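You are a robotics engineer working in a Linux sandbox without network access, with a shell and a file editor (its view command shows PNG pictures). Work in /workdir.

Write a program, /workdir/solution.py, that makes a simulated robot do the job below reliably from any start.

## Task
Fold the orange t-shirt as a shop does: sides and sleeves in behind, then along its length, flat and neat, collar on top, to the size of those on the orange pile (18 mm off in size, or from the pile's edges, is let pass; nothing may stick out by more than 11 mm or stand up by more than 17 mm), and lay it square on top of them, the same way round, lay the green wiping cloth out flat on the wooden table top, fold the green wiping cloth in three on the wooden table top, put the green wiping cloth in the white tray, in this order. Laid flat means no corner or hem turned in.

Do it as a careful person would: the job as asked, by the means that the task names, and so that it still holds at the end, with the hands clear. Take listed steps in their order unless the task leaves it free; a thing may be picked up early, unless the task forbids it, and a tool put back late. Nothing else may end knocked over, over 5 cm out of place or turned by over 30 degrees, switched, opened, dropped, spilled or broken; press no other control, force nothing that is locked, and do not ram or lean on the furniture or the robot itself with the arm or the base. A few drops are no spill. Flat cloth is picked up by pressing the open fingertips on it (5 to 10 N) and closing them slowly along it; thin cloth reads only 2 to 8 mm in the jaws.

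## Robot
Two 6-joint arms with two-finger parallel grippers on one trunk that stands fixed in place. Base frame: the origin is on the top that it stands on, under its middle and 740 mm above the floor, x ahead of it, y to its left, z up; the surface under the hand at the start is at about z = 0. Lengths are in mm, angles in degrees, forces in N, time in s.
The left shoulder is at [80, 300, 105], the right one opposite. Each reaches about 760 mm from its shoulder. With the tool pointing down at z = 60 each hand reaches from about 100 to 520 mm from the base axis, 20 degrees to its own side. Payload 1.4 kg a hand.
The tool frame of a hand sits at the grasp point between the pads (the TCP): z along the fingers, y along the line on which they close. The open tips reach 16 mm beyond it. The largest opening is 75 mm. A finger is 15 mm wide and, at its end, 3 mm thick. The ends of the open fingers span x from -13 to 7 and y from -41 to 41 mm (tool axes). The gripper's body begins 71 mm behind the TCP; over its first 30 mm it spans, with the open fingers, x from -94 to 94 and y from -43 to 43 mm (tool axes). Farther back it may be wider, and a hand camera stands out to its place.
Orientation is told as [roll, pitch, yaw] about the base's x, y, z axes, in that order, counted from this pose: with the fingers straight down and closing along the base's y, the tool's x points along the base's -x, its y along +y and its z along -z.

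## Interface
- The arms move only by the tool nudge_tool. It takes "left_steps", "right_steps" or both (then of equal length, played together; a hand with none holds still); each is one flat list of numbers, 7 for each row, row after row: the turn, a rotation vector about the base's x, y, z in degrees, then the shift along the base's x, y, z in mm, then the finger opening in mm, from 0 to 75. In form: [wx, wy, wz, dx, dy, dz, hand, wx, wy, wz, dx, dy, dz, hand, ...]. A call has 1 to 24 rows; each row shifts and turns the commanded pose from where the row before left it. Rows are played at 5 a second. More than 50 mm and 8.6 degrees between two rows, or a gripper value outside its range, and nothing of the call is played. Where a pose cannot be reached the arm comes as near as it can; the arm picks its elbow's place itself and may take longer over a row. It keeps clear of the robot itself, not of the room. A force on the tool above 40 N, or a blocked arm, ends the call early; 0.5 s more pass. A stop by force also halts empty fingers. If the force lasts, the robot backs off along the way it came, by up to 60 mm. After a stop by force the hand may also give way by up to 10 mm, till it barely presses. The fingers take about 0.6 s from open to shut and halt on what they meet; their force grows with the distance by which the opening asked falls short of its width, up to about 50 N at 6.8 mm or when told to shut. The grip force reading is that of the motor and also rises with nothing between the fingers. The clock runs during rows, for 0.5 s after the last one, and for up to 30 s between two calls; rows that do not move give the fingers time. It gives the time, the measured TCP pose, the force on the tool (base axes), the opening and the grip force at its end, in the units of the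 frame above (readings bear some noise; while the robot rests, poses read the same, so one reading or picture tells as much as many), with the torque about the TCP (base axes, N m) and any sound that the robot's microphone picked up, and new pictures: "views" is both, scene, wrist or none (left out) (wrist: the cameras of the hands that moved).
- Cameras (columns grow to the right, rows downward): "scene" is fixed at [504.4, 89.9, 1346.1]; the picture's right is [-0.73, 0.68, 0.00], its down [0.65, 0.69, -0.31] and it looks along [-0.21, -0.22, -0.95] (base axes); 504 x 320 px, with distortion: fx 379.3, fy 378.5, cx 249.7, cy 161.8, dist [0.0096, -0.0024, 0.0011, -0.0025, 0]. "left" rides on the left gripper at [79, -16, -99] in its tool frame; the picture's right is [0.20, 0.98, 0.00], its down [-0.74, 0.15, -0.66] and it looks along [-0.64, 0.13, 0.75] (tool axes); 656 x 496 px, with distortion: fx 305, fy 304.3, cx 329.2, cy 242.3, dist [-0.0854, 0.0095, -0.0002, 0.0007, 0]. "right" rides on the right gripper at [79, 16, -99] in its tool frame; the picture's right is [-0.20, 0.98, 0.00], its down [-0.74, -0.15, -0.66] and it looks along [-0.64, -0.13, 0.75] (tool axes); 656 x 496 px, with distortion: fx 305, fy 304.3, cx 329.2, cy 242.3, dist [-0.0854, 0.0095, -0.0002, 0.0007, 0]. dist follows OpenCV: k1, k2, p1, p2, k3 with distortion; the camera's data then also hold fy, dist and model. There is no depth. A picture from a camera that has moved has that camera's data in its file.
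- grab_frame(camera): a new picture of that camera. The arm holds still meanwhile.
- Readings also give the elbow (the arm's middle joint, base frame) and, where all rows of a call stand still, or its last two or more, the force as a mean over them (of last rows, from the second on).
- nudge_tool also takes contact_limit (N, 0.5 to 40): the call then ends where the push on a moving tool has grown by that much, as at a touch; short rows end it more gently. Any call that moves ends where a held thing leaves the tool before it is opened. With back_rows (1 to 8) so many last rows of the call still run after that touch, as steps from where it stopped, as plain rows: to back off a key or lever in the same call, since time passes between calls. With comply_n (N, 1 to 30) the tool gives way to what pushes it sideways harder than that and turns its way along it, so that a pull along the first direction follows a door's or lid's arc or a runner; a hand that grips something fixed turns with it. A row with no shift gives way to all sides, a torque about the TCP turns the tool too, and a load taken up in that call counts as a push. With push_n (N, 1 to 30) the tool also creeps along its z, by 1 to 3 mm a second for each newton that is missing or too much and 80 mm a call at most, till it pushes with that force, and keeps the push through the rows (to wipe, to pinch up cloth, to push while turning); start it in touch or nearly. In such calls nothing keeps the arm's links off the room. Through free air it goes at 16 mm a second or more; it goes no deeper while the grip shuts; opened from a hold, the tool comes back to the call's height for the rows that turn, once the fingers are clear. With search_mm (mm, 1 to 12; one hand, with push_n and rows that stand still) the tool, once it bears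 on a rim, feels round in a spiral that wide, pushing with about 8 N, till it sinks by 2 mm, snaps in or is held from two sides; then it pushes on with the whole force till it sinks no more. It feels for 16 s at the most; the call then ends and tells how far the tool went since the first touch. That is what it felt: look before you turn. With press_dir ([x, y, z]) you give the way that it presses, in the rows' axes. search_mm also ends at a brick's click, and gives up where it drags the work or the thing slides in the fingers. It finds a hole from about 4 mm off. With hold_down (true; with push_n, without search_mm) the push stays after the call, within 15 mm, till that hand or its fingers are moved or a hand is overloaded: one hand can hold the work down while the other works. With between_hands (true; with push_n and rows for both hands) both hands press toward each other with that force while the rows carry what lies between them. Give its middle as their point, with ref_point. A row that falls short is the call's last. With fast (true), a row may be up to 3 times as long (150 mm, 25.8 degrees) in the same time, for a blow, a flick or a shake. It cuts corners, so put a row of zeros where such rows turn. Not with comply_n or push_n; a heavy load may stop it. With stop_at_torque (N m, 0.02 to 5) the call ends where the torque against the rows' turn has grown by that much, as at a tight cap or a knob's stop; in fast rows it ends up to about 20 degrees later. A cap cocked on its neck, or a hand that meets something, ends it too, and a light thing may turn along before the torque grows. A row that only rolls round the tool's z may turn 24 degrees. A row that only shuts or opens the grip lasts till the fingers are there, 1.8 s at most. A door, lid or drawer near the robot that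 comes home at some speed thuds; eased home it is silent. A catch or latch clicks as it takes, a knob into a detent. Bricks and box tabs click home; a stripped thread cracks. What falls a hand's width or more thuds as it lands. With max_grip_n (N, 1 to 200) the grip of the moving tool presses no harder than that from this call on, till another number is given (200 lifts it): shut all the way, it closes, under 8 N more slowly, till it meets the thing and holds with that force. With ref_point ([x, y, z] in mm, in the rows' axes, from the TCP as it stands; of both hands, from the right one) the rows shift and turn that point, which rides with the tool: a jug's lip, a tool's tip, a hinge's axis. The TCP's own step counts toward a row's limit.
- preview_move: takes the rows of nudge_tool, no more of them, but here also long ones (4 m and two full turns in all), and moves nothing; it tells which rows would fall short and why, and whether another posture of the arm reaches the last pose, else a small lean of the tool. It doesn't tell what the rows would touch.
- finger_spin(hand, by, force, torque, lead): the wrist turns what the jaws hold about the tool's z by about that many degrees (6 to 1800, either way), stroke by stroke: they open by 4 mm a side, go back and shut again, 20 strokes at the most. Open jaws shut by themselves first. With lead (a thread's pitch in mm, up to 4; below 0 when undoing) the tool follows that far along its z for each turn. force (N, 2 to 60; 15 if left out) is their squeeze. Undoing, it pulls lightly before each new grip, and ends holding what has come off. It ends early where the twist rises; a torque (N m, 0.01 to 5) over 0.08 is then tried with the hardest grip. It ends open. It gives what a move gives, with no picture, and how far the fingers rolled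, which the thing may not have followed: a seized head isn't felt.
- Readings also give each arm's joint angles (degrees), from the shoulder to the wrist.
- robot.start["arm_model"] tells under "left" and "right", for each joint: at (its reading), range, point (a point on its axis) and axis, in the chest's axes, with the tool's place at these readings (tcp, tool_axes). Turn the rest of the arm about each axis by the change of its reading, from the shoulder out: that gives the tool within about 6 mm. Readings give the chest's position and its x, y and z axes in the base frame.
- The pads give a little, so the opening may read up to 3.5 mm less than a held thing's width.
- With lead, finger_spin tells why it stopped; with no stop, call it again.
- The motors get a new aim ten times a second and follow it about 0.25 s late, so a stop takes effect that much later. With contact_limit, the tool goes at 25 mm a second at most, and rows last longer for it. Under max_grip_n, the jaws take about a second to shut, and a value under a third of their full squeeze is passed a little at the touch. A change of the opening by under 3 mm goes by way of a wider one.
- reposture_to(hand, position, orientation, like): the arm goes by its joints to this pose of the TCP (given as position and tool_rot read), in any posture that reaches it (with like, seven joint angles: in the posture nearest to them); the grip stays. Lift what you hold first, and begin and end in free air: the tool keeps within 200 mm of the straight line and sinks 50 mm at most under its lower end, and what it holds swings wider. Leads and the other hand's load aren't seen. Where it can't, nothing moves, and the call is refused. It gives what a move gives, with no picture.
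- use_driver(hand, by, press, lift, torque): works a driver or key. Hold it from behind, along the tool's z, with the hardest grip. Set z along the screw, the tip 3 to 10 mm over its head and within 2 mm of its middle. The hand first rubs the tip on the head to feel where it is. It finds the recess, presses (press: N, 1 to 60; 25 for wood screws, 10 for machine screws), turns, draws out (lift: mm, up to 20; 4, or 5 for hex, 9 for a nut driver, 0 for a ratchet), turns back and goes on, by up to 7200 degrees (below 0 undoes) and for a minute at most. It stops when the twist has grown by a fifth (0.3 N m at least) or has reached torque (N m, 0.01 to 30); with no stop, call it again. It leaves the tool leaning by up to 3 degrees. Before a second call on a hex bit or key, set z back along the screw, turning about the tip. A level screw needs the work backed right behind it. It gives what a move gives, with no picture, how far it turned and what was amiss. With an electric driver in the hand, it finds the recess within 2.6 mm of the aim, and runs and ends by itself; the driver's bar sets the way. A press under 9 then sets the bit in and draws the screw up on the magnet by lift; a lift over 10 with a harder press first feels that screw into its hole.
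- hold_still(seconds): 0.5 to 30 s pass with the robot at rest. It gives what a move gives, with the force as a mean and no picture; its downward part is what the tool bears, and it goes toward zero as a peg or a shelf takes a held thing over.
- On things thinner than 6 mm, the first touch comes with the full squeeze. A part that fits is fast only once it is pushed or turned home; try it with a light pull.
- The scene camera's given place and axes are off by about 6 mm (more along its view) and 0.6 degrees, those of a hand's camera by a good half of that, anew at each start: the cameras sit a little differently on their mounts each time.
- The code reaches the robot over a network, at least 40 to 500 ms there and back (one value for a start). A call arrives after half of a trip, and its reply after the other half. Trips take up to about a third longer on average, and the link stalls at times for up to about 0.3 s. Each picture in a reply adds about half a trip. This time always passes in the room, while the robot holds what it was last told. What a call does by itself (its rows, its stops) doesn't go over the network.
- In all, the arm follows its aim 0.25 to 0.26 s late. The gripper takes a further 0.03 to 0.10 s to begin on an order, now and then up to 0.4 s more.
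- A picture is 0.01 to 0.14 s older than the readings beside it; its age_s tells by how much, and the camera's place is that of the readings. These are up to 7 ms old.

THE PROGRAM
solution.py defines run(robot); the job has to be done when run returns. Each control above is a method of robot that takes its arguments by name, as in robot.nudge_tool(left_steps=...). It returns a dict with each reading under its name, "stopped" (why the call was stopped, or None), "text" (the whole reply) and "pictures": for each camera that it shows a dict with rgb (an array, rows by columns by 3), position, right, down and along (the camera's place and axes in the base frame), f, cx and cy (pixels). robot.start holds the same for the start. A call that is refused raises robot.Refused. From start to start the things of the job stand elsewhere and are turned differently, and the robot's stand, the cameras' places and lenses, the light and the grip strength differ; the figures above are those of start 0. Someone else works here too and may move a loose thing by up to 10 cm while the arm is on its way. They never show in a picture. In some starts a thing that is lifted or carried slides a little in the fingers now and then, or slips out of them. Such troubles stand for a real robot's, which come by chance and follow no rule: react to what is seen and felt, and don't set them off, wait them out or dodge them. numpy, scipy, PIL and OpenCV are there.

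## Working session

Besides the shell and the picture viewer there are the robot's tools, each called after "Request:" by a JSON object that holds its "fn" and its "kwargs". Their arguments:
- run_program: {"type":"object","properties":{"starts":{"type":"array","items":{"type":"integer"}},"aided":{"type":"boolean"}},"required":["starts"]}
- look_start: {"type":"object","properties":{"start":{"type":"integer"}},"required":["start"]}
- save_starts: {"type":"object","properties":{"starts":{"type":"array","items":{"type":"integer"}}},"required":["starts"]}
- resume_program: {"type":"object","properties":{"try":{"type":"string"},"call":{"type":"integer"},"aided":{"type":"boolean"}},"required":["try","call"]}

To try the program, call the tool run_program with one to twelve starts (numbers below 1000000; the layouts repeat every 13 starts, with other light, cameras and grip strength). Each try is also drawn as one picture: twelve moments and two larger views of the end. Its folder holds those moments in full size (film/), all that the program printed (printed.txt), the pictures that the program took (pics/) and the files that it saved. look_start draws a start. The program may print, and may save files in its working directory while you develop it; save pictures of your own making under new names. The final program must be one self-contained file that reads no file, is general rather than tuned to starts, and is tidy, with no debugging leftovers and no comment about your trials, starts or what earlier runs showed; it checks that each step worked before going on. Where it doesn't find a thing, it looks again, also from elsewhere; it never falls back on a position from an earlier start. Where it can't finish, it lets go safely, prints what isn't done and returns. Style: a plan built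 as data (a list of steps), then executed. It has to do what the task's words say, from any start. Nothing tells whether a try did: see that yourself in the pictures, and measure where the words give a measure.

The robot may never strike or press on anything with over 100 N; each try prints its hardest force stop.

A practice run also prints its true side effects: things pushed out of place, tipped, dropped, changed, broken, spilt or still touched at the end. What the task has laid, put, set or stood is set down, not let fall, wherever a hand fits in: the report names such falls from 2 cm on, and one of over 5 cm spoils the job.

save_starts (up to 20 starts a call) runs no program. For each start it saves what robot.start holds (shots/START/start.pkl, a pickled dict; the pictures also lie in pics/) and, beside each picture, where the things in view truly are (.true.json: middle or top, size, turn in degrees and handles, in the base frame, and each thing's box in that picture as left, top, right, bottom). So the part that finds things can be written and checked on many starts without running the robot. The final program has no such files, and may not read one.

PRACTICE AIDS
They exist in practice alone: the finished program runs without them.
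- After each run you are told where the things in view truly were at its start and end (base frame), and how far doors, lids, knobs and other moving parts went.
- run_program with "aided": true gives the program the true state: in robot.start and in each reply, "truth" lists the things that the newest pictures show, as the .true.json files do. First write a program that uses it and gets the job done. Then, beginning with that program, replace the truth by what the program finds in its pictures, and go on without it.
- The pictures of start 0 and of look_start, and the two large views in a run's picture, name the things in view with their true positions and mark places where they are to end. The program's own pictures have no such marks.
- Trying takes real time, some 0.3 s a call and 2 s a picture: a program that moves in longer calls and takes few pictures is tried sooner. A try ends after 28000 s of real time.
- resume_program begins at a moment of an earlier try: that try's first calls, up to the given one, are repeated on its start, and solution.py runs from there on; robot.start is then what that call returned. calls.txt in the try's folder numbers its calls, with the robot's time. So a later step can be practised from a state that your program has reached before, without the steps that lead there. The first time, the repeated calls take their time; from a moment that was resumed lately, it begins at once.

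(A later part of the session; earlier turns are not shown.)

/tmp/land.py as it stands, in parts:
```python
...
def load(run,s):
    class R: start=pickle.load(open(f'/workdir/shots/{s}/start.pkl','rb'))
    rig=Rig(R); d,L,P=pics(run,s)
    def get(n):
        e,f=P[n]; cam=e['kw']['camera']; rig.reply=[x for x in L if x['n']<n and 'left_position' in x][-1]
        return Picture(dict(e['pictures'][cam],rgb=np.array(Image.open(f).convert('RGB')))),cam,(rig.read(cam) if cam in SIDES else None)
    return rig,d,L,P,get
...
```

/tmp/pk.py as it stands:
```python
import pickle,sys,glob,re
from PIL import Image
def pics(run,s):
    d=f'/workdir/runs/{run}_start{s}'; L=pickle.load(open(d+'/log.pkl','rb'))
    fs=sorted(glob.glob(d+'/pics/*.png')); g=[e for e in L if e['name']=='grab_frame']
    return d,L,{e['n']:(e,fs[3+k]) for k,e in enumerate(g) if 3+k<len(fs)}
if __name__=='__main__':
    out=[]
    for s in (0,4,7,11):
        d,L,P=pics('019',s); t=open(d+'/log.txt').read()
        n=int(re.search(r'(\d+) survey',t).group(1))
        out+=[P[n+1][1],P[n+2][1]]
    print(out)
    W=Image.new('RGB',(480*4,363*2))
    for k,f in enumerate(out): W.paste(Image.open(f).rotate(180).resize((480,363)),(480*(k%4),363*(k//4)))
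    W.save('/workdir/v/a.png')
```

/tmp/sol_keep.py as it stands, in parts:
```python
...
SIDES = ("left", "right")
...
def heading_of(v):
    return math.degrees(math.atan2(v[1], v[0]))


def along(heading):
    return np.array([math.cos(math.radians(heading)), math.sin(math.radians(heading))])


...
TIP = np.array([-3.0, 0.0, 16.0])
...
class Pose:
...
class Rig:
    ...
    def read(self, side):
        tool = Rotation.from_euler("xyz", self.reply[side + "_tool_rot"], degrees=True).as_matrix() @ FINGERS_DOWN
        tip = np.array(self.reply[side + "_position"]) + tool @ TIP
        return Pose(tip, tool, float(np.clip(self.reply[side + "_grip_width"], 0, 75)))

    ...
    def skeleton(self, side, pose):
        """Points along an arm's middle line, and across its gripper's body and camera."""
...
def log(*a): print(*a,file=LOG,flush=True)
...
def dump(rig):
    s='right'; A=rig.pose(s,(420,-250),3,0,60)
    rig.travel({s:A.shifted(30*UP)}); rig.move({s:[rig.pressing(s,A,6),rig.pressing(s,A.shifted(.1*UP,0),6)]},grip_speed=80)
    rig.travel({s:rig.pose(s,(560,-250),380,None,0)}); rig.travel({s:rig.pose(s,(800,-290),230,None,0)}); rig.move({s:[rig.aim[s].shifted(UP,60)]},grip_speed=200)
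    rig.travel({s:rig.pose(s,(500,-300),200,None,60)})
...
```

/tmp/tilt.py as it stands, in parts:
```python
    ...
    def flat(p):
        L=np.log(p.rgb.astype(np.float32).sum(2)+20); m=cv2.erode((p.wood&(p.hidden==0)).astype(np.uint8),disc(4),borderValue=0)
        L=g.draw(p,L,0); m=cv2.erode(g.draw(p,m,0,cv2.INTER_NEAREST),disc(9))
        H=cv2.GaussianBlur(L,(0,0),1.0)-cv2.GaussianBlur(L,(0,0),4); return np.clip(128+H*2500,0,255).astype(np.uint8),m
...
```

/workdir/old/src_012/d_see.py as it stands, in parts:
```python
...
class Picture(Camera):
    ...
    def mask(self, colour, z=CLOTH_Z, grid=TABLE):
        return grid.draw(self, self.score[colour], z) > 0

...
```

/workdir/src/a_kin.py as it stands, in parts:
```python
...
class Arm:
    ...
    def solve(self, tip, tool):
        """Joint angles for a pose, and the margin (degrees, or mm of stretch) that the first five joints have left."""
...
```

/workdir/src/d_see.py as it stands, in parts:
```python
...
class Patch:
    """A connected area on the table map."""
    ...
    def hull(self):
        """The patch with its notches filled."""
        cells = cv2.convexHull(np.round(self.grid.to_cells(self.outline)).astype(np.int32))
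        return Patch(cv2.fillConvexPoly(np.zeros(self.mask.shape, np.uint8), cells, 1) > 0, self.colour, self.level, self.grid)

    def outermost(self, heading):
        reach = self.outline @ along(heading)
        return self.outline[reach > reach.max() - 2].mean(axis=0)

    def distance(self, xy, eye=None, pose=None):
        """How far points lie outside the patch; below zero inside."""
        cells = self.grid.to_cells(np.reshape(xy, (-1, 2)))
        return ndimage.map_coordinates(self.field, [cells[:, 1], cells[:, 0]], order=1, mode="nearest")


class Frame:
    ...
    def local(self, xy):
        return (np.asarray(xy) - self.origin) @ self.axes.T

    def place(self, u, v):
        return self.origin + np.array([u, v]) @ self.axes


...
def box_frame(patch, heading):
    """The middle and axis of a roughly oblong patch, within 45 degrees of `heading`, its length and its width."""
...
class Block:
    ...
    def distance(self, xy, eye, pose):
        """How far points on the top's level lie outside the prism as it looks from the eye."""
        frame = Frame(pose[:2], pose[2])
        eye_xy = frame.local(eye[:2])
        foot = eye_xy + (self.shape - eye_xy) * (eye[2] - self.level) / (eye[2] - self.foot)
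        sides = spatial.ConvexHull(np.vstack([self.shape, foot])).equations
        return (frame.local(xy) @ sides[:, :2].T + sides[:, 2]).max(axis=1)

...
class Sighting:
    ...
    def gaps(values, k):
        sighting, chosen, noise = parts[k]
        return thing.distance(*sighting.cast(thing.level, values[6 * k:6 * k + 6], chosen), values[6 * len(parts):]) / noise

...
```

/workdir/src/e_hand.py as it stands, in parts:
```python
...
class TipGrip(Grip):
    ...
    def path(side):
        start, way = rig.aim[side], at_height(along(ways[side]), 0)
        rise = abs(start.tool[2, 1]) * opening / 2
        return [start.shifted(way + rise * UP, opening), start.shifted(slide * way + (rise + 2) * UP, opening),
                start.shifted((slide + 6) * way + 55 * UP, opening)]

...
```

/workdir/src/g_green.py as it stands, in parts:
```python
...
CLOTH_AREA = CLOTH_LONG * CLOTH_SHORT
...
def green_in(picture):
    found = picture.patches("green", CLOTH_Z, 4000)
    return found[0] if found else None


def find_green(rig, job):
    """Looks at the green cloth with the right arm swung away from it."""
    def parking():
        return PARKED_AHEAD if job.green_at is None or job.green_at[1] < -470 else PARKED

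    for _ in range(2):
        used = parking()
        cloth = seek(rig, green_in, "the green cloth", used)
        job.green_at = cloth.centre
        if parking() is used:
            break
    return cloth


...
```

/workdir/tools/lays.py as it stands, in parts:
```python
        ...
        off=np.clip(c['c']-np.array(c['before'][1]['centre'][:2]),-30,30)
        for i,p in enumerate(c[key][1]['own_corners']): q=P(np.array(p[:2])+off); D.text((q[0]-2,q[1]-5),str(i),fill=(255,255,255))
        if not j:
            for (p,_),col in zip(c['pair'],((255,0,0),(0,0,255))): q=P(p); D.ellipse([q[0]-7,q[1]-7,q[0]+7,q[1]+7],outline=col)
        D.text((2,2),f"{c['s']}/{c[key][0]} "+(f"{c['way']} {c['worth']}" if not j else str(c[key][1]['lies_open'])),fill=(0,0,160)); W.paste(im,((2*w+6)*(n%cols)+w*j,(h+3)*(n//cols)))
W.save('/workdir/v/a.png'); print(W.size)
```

View /workdir/v/a.png

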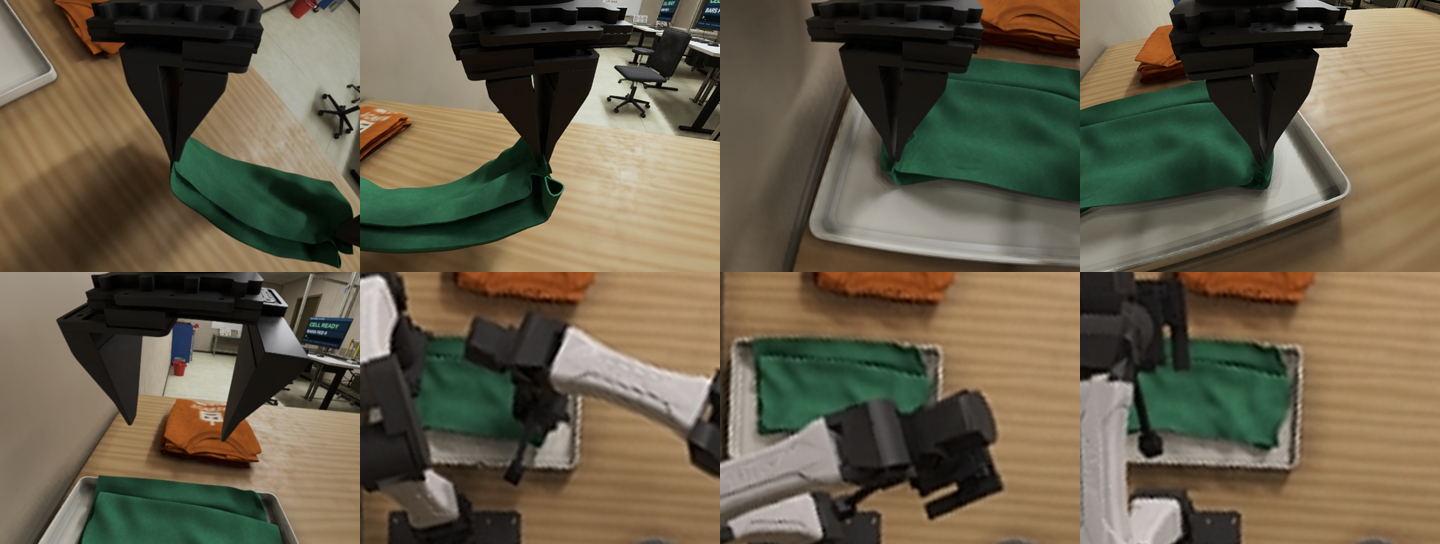

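```bash
cd /workdir; cat > /tmp/an/j.py <<'E'
import sys; sys.path.insert(0,'/tmp')
from land import *
rig,d,L,P,get=load('022',6)
for e in L:
    if e['n'] in (399,401,402,403):
        tip,tool,_=e['aim']['left']; a=rig.arms['left']; q,m=a.solve(tip,tool)
        print(e['n'],'aim',tip,'axis',tool[:,2].round(2).tolist(),'q',q,round(m),'read',np.array(e['left_joint angles']), e['left_wrist_torque'])
        sk=rig.skeleton('left',Pose(tip,tool)); print('  skel ymax',sk[:,1].max().round(),'hull',Pose(tip,tool).hull[:,1].max().round(), 'hull-base',np.linalg.norm(Pose(tip,tool).hull[:,:2]-a.base[:2],axis=1).min().round(),Pose(tip,tool).hull[:,2].min().round())
print(e.keys()); print([l for l in [x for x in L if x['n']==403][0]['text'].splitlines()][:3])
E
python3 /tmp/an/j.py; sed -n 1,200p src/a_kin.py | grep -n "def \|LIMIT\|range" 
```

```text
399 aim [346.  358.2 122. ] axis [-0.04, 0.12, -0.99] q [ -5.1  14.4  86.3  81.1  97.  -14.8] 7 read [ -3.5  15.1   0.   85.2  82.3  97.4 -13.8] [0.01, -0.01, 0.06]
  skel ymax 354.0 hull 398.0 hull-base 188.0 198.0
401 aim [232.3 372.5  20.6] axis [-0.34, 0.04, -0.94] q [-12.4  12.7 118.1  68.1  96.6 -18.5] 20 read [-10.7  14.2   0.  115.2  68.4  95.9 -17.3] [0.03, -0.07, 0.03]
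  skel ymax 374.0 hull 417.0 hull-base 117.0 71.0
402 aim [217.4 374.4  20.6] axis [-0.34, 0.04, -0.94] q [-13.5   9.9 121.6  67.3  96.9 -19.5] 21 read [-11.6  11.    0.  118.7  66.3  95.9 -18.1] [-0.01, -0.11, 0.08]
  skel ymax 376.0 hull 419.0 hull-base 105.0 71.0
403 aim [209.9 375.3  20.6] axis [-0.34, 0.04, -0.94] q [-14.1   8.4 123.3  67.   97.1 -20.1] 21 read [-12.2   9.5   0.  120.4  65.8  95.9 -18.7] [0.0, -0.08, 0.02]
  skel ymax 377.0 hull 420.0 hull-base 98.0 71.0
dict_keys(['stopped', 'text', 'clock', 'left_position', 'left_tool_rot', 'left_force', 'left_wrist_torque', 'left_grip_width', 'left_gripper_force', 'left_joint angles', 'left_elbow', 'right_position', 'right_tool_rot', 'right_force', 'right_wrist_torque', 'right_grip_width', 'right_gripper_force', 'right_joint angles', 'right_elbow', "left joints allow a turn about the tool's z of", 'chest position', 'chest axes', 'truth', 'name', 'kw', 'wall', 'n', 'pictures', 'aim'])
['clock: 680.4', 'left_position: [234.4, 369.5, 36.3]', 'left_tool_rot: [0.4, 16.8, -7.3]']
17:def unit(v):
22:def heading_of(v):
26:def along(heading):
30:def wrap(angle, period=360.0):
34:def at_height(xy, z):
38:def turn(axis, degrees):
42:def turn_between(a, b):
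50:def tool_axes(heading, lean=0.0, roll=0.0):
66:    def __init__(self, side, start):
81:        self.limits = np.array([model["range"][j] for j in self.JOINTS], float)
83:    def frames(self, q):
102:    def solve(self, tip, tool):
124:    def jacobian(self, q):
128:    def pushing(self, tip, tool, force):
134:    def easy_lean(self, tip, heading, roll=0.0, least=0.0, most=90.0, margin=8.0):
136:        leans = np.arange(least, most + 0.1, 2.0)
140:    def eased(self, tip, tool, margin=6.0):
143:        for tilt in np.arange(0, math.degrees(math.acos(min(hand @ ray, 1))) + 1, 1.5):
154:    def nearest(self, tip, tool, margin=2.5):
164:    def outward(self, point):
```

```bash
cd /workdir; cat > /tmp/an/meet.py <<'E'
import sys; sys.path.insert(0,'/tmp')
from land import *
for s in map(int,sys.argv[2:]):
    rig,d,L,P,get=load(sys.argv[1],s); t=open(d+'/log.txt').read()
    for i,e in enumerate(L):
        msg=(e.get('stopped') or '')+' '.join(l for l in e.get('text','').splitlines() if 'out of reach' in l)
        if msg and 'left_steps' in e['kw'] and 'right_steps' in e['kw'] and 'force' not in msg:
            aim={k:Pose(*v) for k,v in L[i-1]['aim'].items()}; gaps=[]; who=[]
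            R={k:np.array(e['kw'][k+'_steps']).reshape(-1,7) for k in SIDES}; a0={k:(aim[k].tip.round().tolist(),round(heading_of(aim[k].tool[:,1])-90)) for k in SIDES}
            for r in range(len(R['left'])):
                for k in SIDES:
                    tool=Rotation.from_rotvec(R[k][r,:3],degrees=True).as_matrix()@aim[k].tool
                    aim[k]=Pose(aim[k].tcp+R[k][r,3:6]+tool@TIP,tool,0)
                D=spatial.distance.cdist(*(rig.skeleton(k,aim[k]) for k in SIDES)); gaps.append(round(D.min())); who.append(tuple(int(v)//6 for v in np.unravel_index(D.argmin(),D.shape)))
            print(s,e['n'],msg[:110]); print('   ',a0,'->',{k:(aim[k].tip.round().tolist(),round(heading_of(aim[k].tool[:,1])-90)) for k in SIDES}); print('   ',gaps,who[int(np.argmin(gaps))])
E
python3 /tmp/an/meet.py 022 0 1 2 3 4 5 6 9 10 11 12 2>&1 | cut -c1-200
```

```text
0 146 left hand out of reach, approached as far as the arm can: row 1 (row 1: the arm would meet the robot's body; s
    {'left': ([251.0, -250.0, 16.0], -21), 'right': ([285.0, -560.0, 16.0], -49)} -> {'left': ([198.0, -166.0, 242.0], -19), 'right': ([260.0, -460.0, 250.0], -39)}
    [145, 163, 170, 175, 182, 185, 179, 180, 179] (6, 0)
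0 176 stopped in row 2 (right hand): the held thing left the tool; the commanded pose is now the measured one
    {'left': ([483.0, -99.0, -41.0], -46), 'right': ([465.0, -322.0, -13.0], -97)} -> {'left': ([500.0, -135.0, 16.0], -46), 'right': ([471.0, -319.0, 13.0], -97)}
    [157, 151] (7, 6)
0 206 stopped in row 1 (right hand): the held thing left the tool; the commanded pose is now the measured one
    {'left': ([317.0, -97.0, -17.0], -89), 'right': ([360.0, -395.0, -8.0], -77)} -> {'left': ([319.0, -106.0, 14.0], -89), 'right': ([363.0, -395.0, 12.0], -77)}
    [203] (3, 6)
0 229 stopped in row 1 (right hand): the held thing left the tool; the commanded pose is now the measured one
    {'left': ([322.0, -112.0, -20.0], -91), 'right': ([349.0, -417.0, -7.0], -82)} -> {'left': ([323.0, -130.0, 14.0], -91), 'right': ([353.0, -417.0, 12.0], -82)}
    [221] (3, 6)
1 281 right hand out of reach, approached as far as the arm can: row 2 (row 2: joint 4 at its end (1 is at the shoul
    {'left': ([178.0, -163.0, 381.0], -74), 'right': ([242.0, -464.0, 381.0], -135)} -> {'left': ([472.0, -101.0, 22.0], -73), 'right': ([533.0, -389.0, 22.0], -83)}
    [158, 156, 156, 148, 159, 172, 179, 186, 179, 173, 175, 194, 218, 233, 234, 236, 237] (3, 0)
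1 399 left hand out of reach, approached as far as the arm can: row 9 (row 9: the arm would meet the other arm; shor
    {'left': ([260.0, 300.0, 200.0], 0), 'right': ([77.0, -499.0, 200.0], -85)} -> {'left': ([382.0, -213.0, 51.0], -68), 'right': ([668.0, -296.0, 51.0], 10)}
    [554, 583, 590, 564, 519, 452, 354, 244, 132] (3, 1)
1 408 left hand out of reach, approached as far as the arm can: row 1 (row 1: the arm would meet the other arm; shor
    {'left': ([382.0, -213.0, 51.0], -67), 'right': ([664.0, -296.0, 51.0], 0)} -> {'left': ([374.0, -236.0, 23.0], -67), 'right': ([660.0, -286.0, 23.0], 0)}
    [101, 104] (3, 1)
1 412 left hand out of reach, approached as far as the arm can: row 2 (row 2: the arm would meet the other arm; shor
    {'left': ([395.0, -228.0, 17.0], -67), 'right': ([659.0, -265.0, 16.0], 0)} -> {'left': ([200.0, -181.0, 366.0], -74), 'right': ([253.0, -430.0, 366.0], -125)}
    [108, 114, 130, 148, 169, 184, 198, 209, 214, 214, 216, 209, 191, 172, 154] (3, 1)
2 52 stopped in row 9 (left hand): the arm was blocked; the commanded pose is now the measured one
    {'left': ([646.0, -63.0, 83.0], -267), 'right': ([685.0, -235.0, 84.0], -83)} -> {'left': ([260.0, 300.0, 200.0], 0), 'right': ([77.0, -499.0, 200.0], -85)}
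    [271, 385, 488, 551, 569, 578, 575, 555, 515] (6, 6)
4 166 right hand out of reach, approached as far as the arm can: row 1 (row 1: the arm would meet the other arm; sho
    {'left': ([186.0, -199.0, 324.0], -76), 'right': ([242.0, -461.0, 324.0], -107)} -> {'left': ([176.0, -191.0, 324.0], -76), 'right': ([235.0, -468.0, 324.0], -108)}
    [125] (5, 0)
4 167 left hand out of reach, approached as far as the arm can: row 1 (row 1: the arm would meet the other arm; shor
    {'left': ([176.0, -191.0, 324.0], -76), 'right': ([235.0, -468.0, 324.0], -108)} -> {'left': ([176.0, -191.0, 50.0], -76), 'right': ([235.0, -468.0, 38.0], -108)}
    [118, 112, 115, 107, 117, 146, 178, 201] (3, 0)
4 168 stopped in row 2 (left hand): the arm was blocked (arm near the other arm); the commanded pose is now the meas
    {'left': ([180.0, -196.0, 46.0], -76), 'right': ([240.0, -466.0, 36.0], -106)} -> {'left': ([180.0, -160.0, 101.0], -75), 'right': ([240.0, -502.0, 91.0], -109)}
    [198, 197, 211, 224, 226, 226, 226] (3, 0)
4 185 left hand out of reach, approached as far as the arm can: row 2 (row 2: the arm would meet the other arm; shor
    {'left': ([172.0, -188.0, 381.0], -68), 'right': ([232.0, -471.0, 381.0], -21)} -> {'left': ([525.0, -115.0, 23.0], -61), 'right': ([583.0, -385.0, 23.0], -35)}
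    [137, 139, 164, 186, 192, 190, 183, 175, 189, 208, 227, 243, 251, 252, 254] (5, 0)
4 186 right hand out of reach, approached as far as the arm can: row 1 (row 1: the arm would meet the other arm; sho
    {'left': ([525.0, -115.0, 23.0], -61), 'right': ([583.0, -385.0, 23.0], -35)} -> {'left': ([525.0, -115.0, -247.0], -61), 'right': ([583.0, -385.0, -221.0], -35)}
    [252, 251, 250, 248, 247, 246, 245] (3, 6)
4 251 left hand out of reach, approached as far as the arm can: row 8 (row 8: the arm would meet the other arm; shor
    {'left': ([260.0, 300.0, 200.0], 0), 'right': ([77.0, -499.0, 200.0], -85)} -> {'left': ([208.0, -259.0, 51.0], -93), 'right': ([419.0, -244.0, 48.0], -42)}
    [543, 554, 534, 480, 375, 247, 151, 74] (3, 0)
4 252 left hand out of reach, approached as far as the arm can: row 1 (row 1: the arm would meet the other arm; shor
    {'left': ([208.0, -259.0, 51.0], -93), 'right': ([419.0, -244.0, 48.0], -42)} -> {'left': ([208.0, -259.0, 116.0], -93), 'right': ([419.0, -244.0, 116.0], -43)}
    [73, 73] (3, 0)
4 257 stopped in row 8 (left hand): the arm was blocked (arm near the other arm); the commanded pose is now the meas
    {'left': ([260.0, 300.0, 200.0], 0), 'right': ([77.0, -499.0, 200.0], -85)} -> {'left': ([208.0, -259.0, 51.0], -93), 'right': ([419.0, -244.0, 48.0], -42)}
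    [543, 554, 534, 480, 376, 247, 151, 74] (3, 0)
4 413 stopped in row 2 (right hand): the held thing left the tool; the commanded pose is now the measured one
    {'left': ([197.0, -207.0, 381.0], -73), 'right': ([256.0, -424.0, 415.0], 77)} -> {'left': ([197.0, -207.0, 381.0], -73), 'right': ([247.0, -429.0, 394.0], 60)}
    [170, 164] (5, 1)
5 172 stopped in row 12 (left hand): the arm was blocked (arm near the other arm); the commanded pose is now the mea
    {'left': ([455.0, -140.0, 16.0], -23), 'right': ([399.0, -424.0, 12.0], -102)} -> {'left': ([172.0, -179.0, 292.0], -77), 'right': ([229.0, -450.0, 292.0], -96)}
    [254, 254, 258, 264, 264, 263, 236, 208, 193, 172, 130, 116] (5, 0)
5 270 right hand out of reach, approached as far as the arm can: row 13 (row 13: the arm would meet the other arm; s
    {'left': ([332.0, -235.0, 16.0], -54), 'right': ([517.0, -453.0, 14.0], -11)} -> {'left': ([174.0, -180.0, 302.0], -76), 'right': ([231.0, -448.0, 302.0], -98)}
    [160, 173, 182, 187, 191, 190, 188, 197, 199, 186, 171, 151, 130, 116] (5, 0)
5 271 left hand out of reach, approached as far as the arm can: row 2 (row 2: the arm would meet the other arm; shor
    {'left': ([174.0, -180.0, 302.0], -76), 'right': ([231.0, -448.0, 302.0], -98)} -> {'left': ([174.0, -180.0, 41.0], -76), 'right': ([231.0, -448.0, 20.0], -98)}
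    [108, 102, 98, 87, 94, 123, 157, 194] (3, 0)
5 284 right hand out of reach, approached as far as the arm can: row 9 (row 9: the arm would meet the other arm; sho
    {'left': ([201.0, -207.0, 15.0], -70), 'right': ([285.0, -466.0, 11.0], -63)} -> {'left': ([182.0, -187.0, 347.0], -73), 'right': ([236.0, -442.0, 347.0], -75)}
    [164, 148, 153, 151, 151, 161, 160, 153, 145, 138, 134, 126, 123] (5, 0)
5 285 right hand out of reach, approached as far as the arm can: row 1 (row 1: the arm would meet the other arm; sho
    {'left': ([182.0, -187.0, 347.0], -73), 'right': ([236.0, -442.0, 347.0], -75)} -> {'left': ([182.0, -187.0, 80.0], -73), 'right': ([236.0, -442.0, 70.0], -75)}
    [108, 99, 96, 95, 96, 126, 175] (3, 0)
5 348 left hand out of reach, approached as far as the arm can: row 13 (row 13: the arm would meet the other arm; sh
    {'left': ([411.0, -133.0, 15.0], -81), 'right': ([396.0, -407.0, 12.0], -91)} -> {'left': ([181.0, -186.0, 341.0], -75), 'right': ([235.0, -443.0, 341.0], -115)}
    [230, 217, 230, 235, 240, 246, 236, 223, 203, 188, 169, 134, 118] (5, 0)
5 349 left hand out of reach, approached as far as the arm can: row 1 (row 1: the arm would meet the other arm; shor
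    {'left': ([181.0, -186.0, 341.0], -75), 'right': ([235.0, -443.0, 341.0], -115)} -> {'left': ([181.0, -186.0, 56.0], -75), 'right': ([235.0, -443.0, 51.0], -115)}
    [105, 97, 94, 94, 90, 113, 156, 201] (3, 0)
6 502 left hand out of reach, approached as far as the arm can: row 15 (row 15: the arm can't take that pose from th
    {'left': ([203.0, -183.0, 381.0], -73), 'right': ([252.0, -413.0, 381.0], -134)} -> {'left': ([634.0, -91.0, 24.0], -71), 'right': ([679.0, -302.0, 24.0], -83)}
    [150, 181, 204, 215, 213, 221, 228, 226, 222, 216, 210, 206, 202, 200, 199, 199, 200, 202, 205, 212, 218] (5, 0)
10 184 stopped in row 6 (right hand): the held thing left the tool; the commanded pose is now the measured one
    {'left': ([178.0, -195.0, 381.0], -74), 'right': ([236.0, -499.0, 413.0], -48)} -> {'left': ([178.0, -195.0, 381.0], -74), 'right': ([227.0, -502.0, 401.0], -48)}
    [157, 142, 128, 129, 150, 167] (5, 0)
10 300 right hand out of reach, approached as far as the arm can: row 3 (row 3: the arm would meet the other arm; sho
    {'left': ([178.0, -195.0, 381.0], -74), 'right': ([225.0, -502.0, 397.0], -48)} -> {'left': ([178.0, -195.0, 381.0], -74), 'right': ([218.0, -497.0, 383.0], -45)}
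    [150, 134, 120, 131, 156] (5, 0)
10 301 stopped in row 1 (left hand): the arm was blocked (hand on the other arm); the commanded pose is now the measu
    {'left': ([178.0, -195.0, 381.0], -74), 'right': ([218.0, -497.0, 383.0], -45)} -> {'left': ([178.0, -195.0, 74.0], -74), 'right': ([218.0, -497.0, 47.0], -45)}
    [131, 116, 110, 108, 112, 110, 126, 159, 196] (7, 0)
10 351 left hand out of reach, approached as far as the arm can: row 12 (row 12: the arm would meet the other arm; sh
    {'left': ([347.0, -204.0, 16.0], -61), 'right': ([485.0, -450.0, 13.0], -11)} -> {'left': ([165.0, -186.0, 317.0], -76), 'right': ([222.0, -450.0, 317.0], -100)}
    [193, 192, 200, 200, 199, 198, 195, 204, 198, 180, 156, 133, 110, 94] (5, 0)
10 352 stopped in row 2 (left hand): the arm was blocked (arm near the other arm); the commanded pose is now the meas
    {'left': ([165.0, -186.0, 317.0], -76), 'right': ([222.0, -450.0, 317.0], -100)} -> {'left': ([165.0, -186.0, 53.0], -76), 'right': ([222.0, -450.0, 28.0], -100)}
    [83, 76, 78, 75, 75, 104, 150, 197] (3, 0)
11 145 stopped in row 2 (left hand): the held thing left the tool; the commanded pose is now the measured one
    {'left': ([302.0, -141.0, -24.0], -76), 'right': ([390.0, -462.0, -10.0], -74)} -> {'left': ([300.0, -164.0, 15.0], -75), 'right': ([392.0, -465.0, 12.0], -74)}
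    [234, 228] (3, 0)
```

```bash
cd /workdir; cat > /tmp/an/flat.py <<'E'
import sys,ast,glob; sys.path.insert(0,'/tmp')
from land import *
src=open('/workdir/src/g_green.py').read(); exec(src.split('def find_green')[0])
out=[]
for run in sys.argv[1:]:
  for d in sorted(glob.glob(f'/workdir/runs/{run}_start*')):
    s=int(d.split('start')[1]); t=open(d+'/log.txt').read()
    T={int(m[1]):ast.literal_eval(m[2]) for m in re.finditer(r'TRUTH (\d+) \S+ (\{.*\})',t.split('ROUND',1)[-1] if 'ROUND' in t else '')}
    T={n:v for n,v in T.items() if v.get('lies_open',0)>0.7}
    if not T: continue
    rig,d,L,P,get=load(run,s)
    for n,v in T.items():
        if n not in P or np.linalg.norm(np.array([x for x in L if x['n']<n and 'left_position' in x][-1]['left_position'])[:2]-[260,300])>30: continue
        c=green_in(get(n)[0])
        if c: out.append((run,s,n,v,np.packbits(c.mask),c.mask.shape))
pickle.dump(out,open('/tmp/an/flat.pkl','wb')); print(len(out))
E
time python3 /tmp/an/flat.py 021 022; cat > /tmp/an/flat2.py <<'E'
import sys; sys.path.insert(0,'/tmp')
from land import *
src=open('/workdir/src/g_green.py').read(); exec(src.split('def find_green')[0])
rows=[]
for run,s,n,v,m,sh in pickle.load(open('/tmp/an/flat.pkl','rb')):
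    c=Patch(np.unpackbits(m)[:sh[0]*sh[1]].reshape(sh)>0,'green',3); F,l,w=box_frame(c,12)
    if l<w: continue
    C=np.array(v['own_corners'])[:,:2]; Z=np.array(v['own_corners'])[:,2]; C=C-np.array(v['centre'][:2])+c.centre
    loc=F.local(C); order=[int(np.argmax(loc@np.array(q))) for q in ((-1,1),(-1,-1),(1,1),(1,-1))]
    ends=[c.outermost(F.heading+a) for a in (135,-135,45,-45)]
    # bluntness: area of cloth within 30 mm of the extreme, along the diagonal, against a whole corner's 900
    blunt=[np.sum((c.points-e)@along(F.heading+a)>-24)*4/576 for e,a in zip(ends,(135,-135,45,-45))]
    gaps=c.distance([F.place(u*l/2,vv*w/2) for u,vv in ((-1,1),(-1,-1),(1,1),(1,-1))])
    tin=[-c.distance(C[k])[0] for k in order]
    rows.append((v['lies_open'],f"{run}/{s}/{n} {v['lies_open']:.2f} a{c.area/CLOTH_AREA:.2f} L{l:.0f} W{w:.0f} span{np.linalg.norm(ends[0]-ends[1]):.0f} true{np.linalg.norm(C[order[0]]-C[order[1]]):.0f}/{np.linalg.norm(C[order[2]]-C[order[3]]):.0f} bl{np.round(blunt,1).tolist()} gap{gaps.round().astype(int).tolist()} in{np.round(tin).astype(int).tolist()} z{Z[order].astype(int).tolist()}".replace(', ',',')))
for r in sorted(rows)[::-1]: print(r[1])
E
python3 /tmp/an/flat2.py | awk 'NR<=46 || NR%2==0' | head -75
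```

```text
133
021/9/276 1.00 a1.01 L382 W247 span236 true253/248 bl[1.5,1.5,1.8,1.5] gap[8,6,7,3] in[-9,-9,-5,-7] z[1,1,14,1]
021/8/194 1.00 a1.00 L379 W246 span238 true252/244 bl[1.6,1.6,2.0,1.5] gap[6,5,13,5] in[-10,-9,-12,-9] z[1,7,1,1]
021/6/236 1.00 a1.00 L378 W248 span236 true249/251 bl[1.5,1.7,1.9,1.5] gap[8,9,10,5] in[-8,-5,-8,-9] z[2,1,1,9]
021/3/284 1.00 a0.99 L380 W245 span234 true254/244 bl[1.6,1.8,1.7,1.8] gap[6,9,12,12] in[-13,-10,-9,-11] z[5,1,1,-13]
022/9/324 0.99 a1.01 L383 W248 span231 true239/242 bl[2.1,1.8,1.6,1.8] gap[12,10,11,8] in[-1,-8,-9,-2] z[20,1,4,-4]
022/9/308 0.99 a1.00 L381 W248 span229 true230/249 bl[1.7,2.5,1.7,1.8] gap[12,16,7,8] in[-9,10,-11,-9] z[4,11,1,5]
022/5/423 0.99 a0.99 L379 W246 span222 true224/238 bl[2.9,1.7,1.6,2.0] gap[22,9,6,12] in[14,-10,-9,-5] z[10,1,7,4]
021/6/215 0.99 a0.99 L380 W248 span239 true249/238 bl[1.5,1.7,2.0,1.6] gap[7,9,16,16] in[-10,-9,-4,-4] z[2,1,1,16]
021/6/161 0.99 a1.00 L384 W247 span231 true241/250 bl[1.6,1.7,2.0,1.5] gap[7,14,13,4] in[-7,-9,-7,-8] z[1,1,4,1]
021/3/261 0.99 a0.98 L380 W245 span230 true236/245 bl[2.5,1.5,1.7,1.8] gap[22,5,10,18] in[2,-11,-13,-10] z[19,1,11,-5]
022/9/505 0.98 a0.99 L379 W248 span241 true253/230 bl[1.6,1.5,2.4,1.5] gap[6,5,16,9] in[-12,-8,7,-6] z[1,9,1,17]
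022/6/524 0.98 a0.99 L378 W246 span236 true249/245 bl[1.5,1.6,1.7,1.6] gap[10,5,12,6] in[-9,-7,-7,-8] z[18,1,11,1]
022/1/85 0.98 a1.01 L380 W252 span245 true248/249 bl[1.4,1.7,1.6,1.4] gap[4,10,13,10] in[-7,-7,-2,0] z[7,1,18,18]
021/9/235 0.98 a0.98 L381 W244 span231 true247/244 bl[1.4,1.7,1.9,1.5] gap[16,9,9,3] in[-5,-9,-6,-10] z[3,1,16,1]
021/6/174 0.98 a0.98 L377 W245 span229 true240/251 bl[1.8,1.8,2.0,1.6] gap[19,12,12,4] in[-7,-5,-6,-10] z[3,1,3,1]
021/3/244 0.98 a0.97 L373 W246 span230 true247/232 bl[1.7,2.0,2.6,1.4] gap[10,11,24,9] in[-14,-10,7,-9] z[3,1,1,14]
021/11/83 0.98 a1.01 L382 W249 span242 true246/246 bl[1.7,1.5,1.7,1.6] gap[7,15,8,10] in[-3,-2,-7,-5] z[8,1,1,11]
021/1/124 0.98 a1.02 L382 W251 span242 true252/245 bl[1.6,1.6,1.7,1.6] gap[7,6,8,7] in[-5,-6,-3,-3] z[3,1,11,1]
022/6/324 0.97 a0.97 L375 W247 span230 true229/250 bl[2.1,1.6,1.4,1.9] gap[16,8,5,12] in[5,-6,-12,-7] z[9,2,6,6]
022/6/310 0.97 a0.98 L378 W244 span232 true240/246 bl[2.5,1.6,1.3,1.8] gap[22,5,5,13] in[4,-12,-7,-4] z[16,4,6,6]
022/6/196 0.97 a0.98 L377 W247 span239 true245/233 bl[1.7,1.4,1.9,2.1] gap[9,11,9,17] in[-7,-2,-12,3] z[3,1,12,12]
022/1/66 0.97 a1.00 L383 W249 span242 true242/246 bl[1.5,1.2,1.5,2.0] gap[18,3,3,12] in[3,4,-7,-1] z[1,18,2,12]
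021/11/163 0.97 a0.99 L372 W250 span242 true253/252 bl[1.6,1.5,1.5,1.6] gap[9,7,4,13] in[-2,-2,-10,-11] z[4,1,1,14]
021/11/234 0.96 a0.98 L370 W250 span244 true244/254 bl[1.4,1.1,1.4,1.4] gap[5,6,4,10] in[0,-1,-10,-10] z[1,1,1,13]
021/11/149 0.96 a0.98 L371 W249 span244 true253/251 bl[1.4,1.3,1.5,1.5] gap[5,5,4,13] in[-3,-2,-11,-10] z[4,1,1,15]
021/1/148 0.96 a1.01 L375 W252 span233 true246/246 bl[1.4,1.5,1.8,1.5] gap[13,6,9,4] in[-5,-5,-4,-7] z[14,5,11,1]
022/6/181 0.95 a0.96 L380 W243 span237 true255/214 bl[1.8,1.5,1.7,2.1] gap[14,4,10,23] in[-9,-15,-3,7] z[10,1,12,12]
022/1/131 0.95 a0.99 L372 W252 span243 true250/247 bl[1.5,1.6,1.4,1.7] gap[8,6,7,7] in[1,-2,-8,-6] z[1,3,1,11]
021/11/220 0.95 a0.98 L369 W250 span239 true248/254 bl[1.4,1.3,1.5,1.5] gap[7,7,4,12] in[-1,-2,-12,-13] z[2,1,1,13]
021/11/206 0.95 a0.98 L370 W250 span241 true251/253 bl[1.4,1.3,1.4,1.6] gap[6,7,4,12] in[-4,-1,-11,-12] z[3,1,1,14]
021/11/192 0.95 a0.97 L369 W250 span235 true246/251 bl[1.6,1.5,1.5,1.6] gap[10,6,4,13] in[-3,-2,-13,-14] z[1,1,1,14]
021/11/178 0.95 a0.98 L370 W249 span242 true253/253 bl[1.5,1.4,1.4,1.5] gap[6,7,3,13] in[-3,-3,-11,-11] z[1,1,1,15]
021/11/135 0.95 a0.98 L369 W251 span241 true247/251 bl[1.4,1.3,1.4,1.6] gap[5,5,3,13] in[-1,1,-10,-11] z[1,1,1,16]
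021/1/180 0.95 a0.98 L373 W249 span226 true235/247 bl[1.5,1.5,1.8,1.4] gap[15,9,11,5] in[-2,-3,-6,-9] z[20,5,11,1]
022/1/100 0.94 a0.97 L377 W248 span234 true233/251 bl[1.2,1.9,1.7,1.2] gap[9,11,20,8] in[-2,0,-6,-9] z[14,1,19,14]
021/3/300 0.93 a0.92 L350 W245 span235 true250/254 bl[1.7,1.6,1.6,1.3] gap[9,8,5,2] in[-19,-22,-4,-3] z[4,1,3,4]
021/8/177 0.92 a0.92 L346 W247 span237 true250/235 bl[1.6,1.5,1.9,1.4] gap[7,5,9,2] in[-19,-17,12,2] z[1,5,27,18]
021/3/204 0.92 a0.91 L347 W244 span233 true244/248 bl[1.8,1.5,1.5,1.4] gap[10,5,4,4] in[-15,-19,-4,3] z[15,1,3,3]
021/11/99 0.92 a0.94 L354 W250 span238 true248/250 bl[1.6,1.6,1.4,1.3] gap[7,10,5,2] in[-13,-14,5,-2] z[9,1,15,6]
021/1/93 0.92 a0.95 L370 W250 span236 true232/253 bl[2.8,1.5,1.6,1.6] gap[21,28,6,7] in[13,0,-12,-10] z[1,1,1,3]
022/6/210 0.91 a0.90 L353 W246 span223 true218/230 bl[1.6,4.1,1.7,1.4] gap[6,37,9,3] in[-18,2,13,1] z[3,5,32,5]
021/9/251 0.91 a0.92 L351 W249 span237 true250/241 bl[2.0,1.6,1.7,1.3] gap[10,5,19,3] in[-18,-20,14,-4] z[1,5,3,13]
021/3/188 0.91 a0.90 L348 W244 span234 true240/233 bl[1.8,1.6,1.9,1.5] gap[10,5,13,5] in[-15,-18,12,-2] z[16,11,18,9]
021/9/166 0.90 a0.90 L353 W244 span228 true241/238 bl[1.6,1.7,1.6,1.4] gap[13,8,5,6] in[-14,-17,11,1] z[1,1,3,21]
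021/11/121 0.90 a0.90 L336 W251 span248 true255/251 bl[1.5,1.3,1.4,1.3] gap[5,2,3,3] in[-1,-1,1,1] z[1,1,7,7]
022/1/116 0.89 a0.92 L347 W252 span244 true254/238 bl[1.6,1.4,1.7,1.4] gap[10,4,15,2] in[-17,-15,19,-1] z[1,6,24,3]
021/3/229 0.89 a0.88 L356 W244 span236 true255/235 bl[1.7,1.7,1.8,1.0] gap[7,8,41,0] in[-22,-24,28,-9] z[1,1,28,14]
022/11/438 0.85 a0.86 L356 W344 span369 true349/367 bl[3.6,2.2,5.2,2.0] gap[30,114,145,61] in[20,-20,18,-1] z[1,1,3,15]
022/11/523 0.84 a0.85 L364 W343 span367 true353/368 bl[3.9,2.4,6.7,2.0] gap[35,123,147,66] in[15,-20,20,1] z[1,1,1,15]
021/11/54 0.84 a0.85 L339 W244 span241 true254/214 bl[1.6,1.6,1.4,2.4] gap[12,7,5,26] in[-22,-24,-3,28] z[1,2,26,2]
022/11/618 0.83 a0.85 L405 W295 span347 true391/0 bl[6.1,12.1,6.2,6.1] gap[46,125,146,67] in[23,-21,3,3] z[3,1,15,15]
022/11/539 0.83 a0.84 L392 W316 span369 true392/0 bl[5.1,5.3,10.7,3.5] gap[42,132,155,69] in[21,-19,1,1] z[2,1,12,12]
022/11/571 0.82 a0.84 L387 W320 span361 true389/0 bl[4.9,3.9,12.7,2.9] gap[43,133,153,66] in[21,-20,1,1] z[2,1,14,14]
022/9/293 0.81 a0.83 L334 W245 span234 true233/234 bl[1.6,2.7,1.6,1.4] gap[5,21,33,2] in[-24,-9,22,-7] z[6,7,20,9]
022/5/250 0.81 a0.83 L413 W255 span179 true363/0 bl[14.0,2.6,8.2,8.9] gap[121,21,69,103] in[-12,11,-18,-18] z[1,38,3,3]
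022/12/201 0.77 a0.77 L372 W212 span156 true142/220 bl[2.9,2.9,1.4,1.4] gap[45,35,42,0] in[53,5,26,-18] z[1,1,5,1]
022/6/509 0.75 a0.75 L306 W242 span235 true241/230 bl[2.0,1.6,3.8,1.7] gap[13,13,42,9] in[-32,-26,15,-6] z[26,1,10,11]
real	0m9.954s
user	0m8.355s
sys	0m0.969s
```

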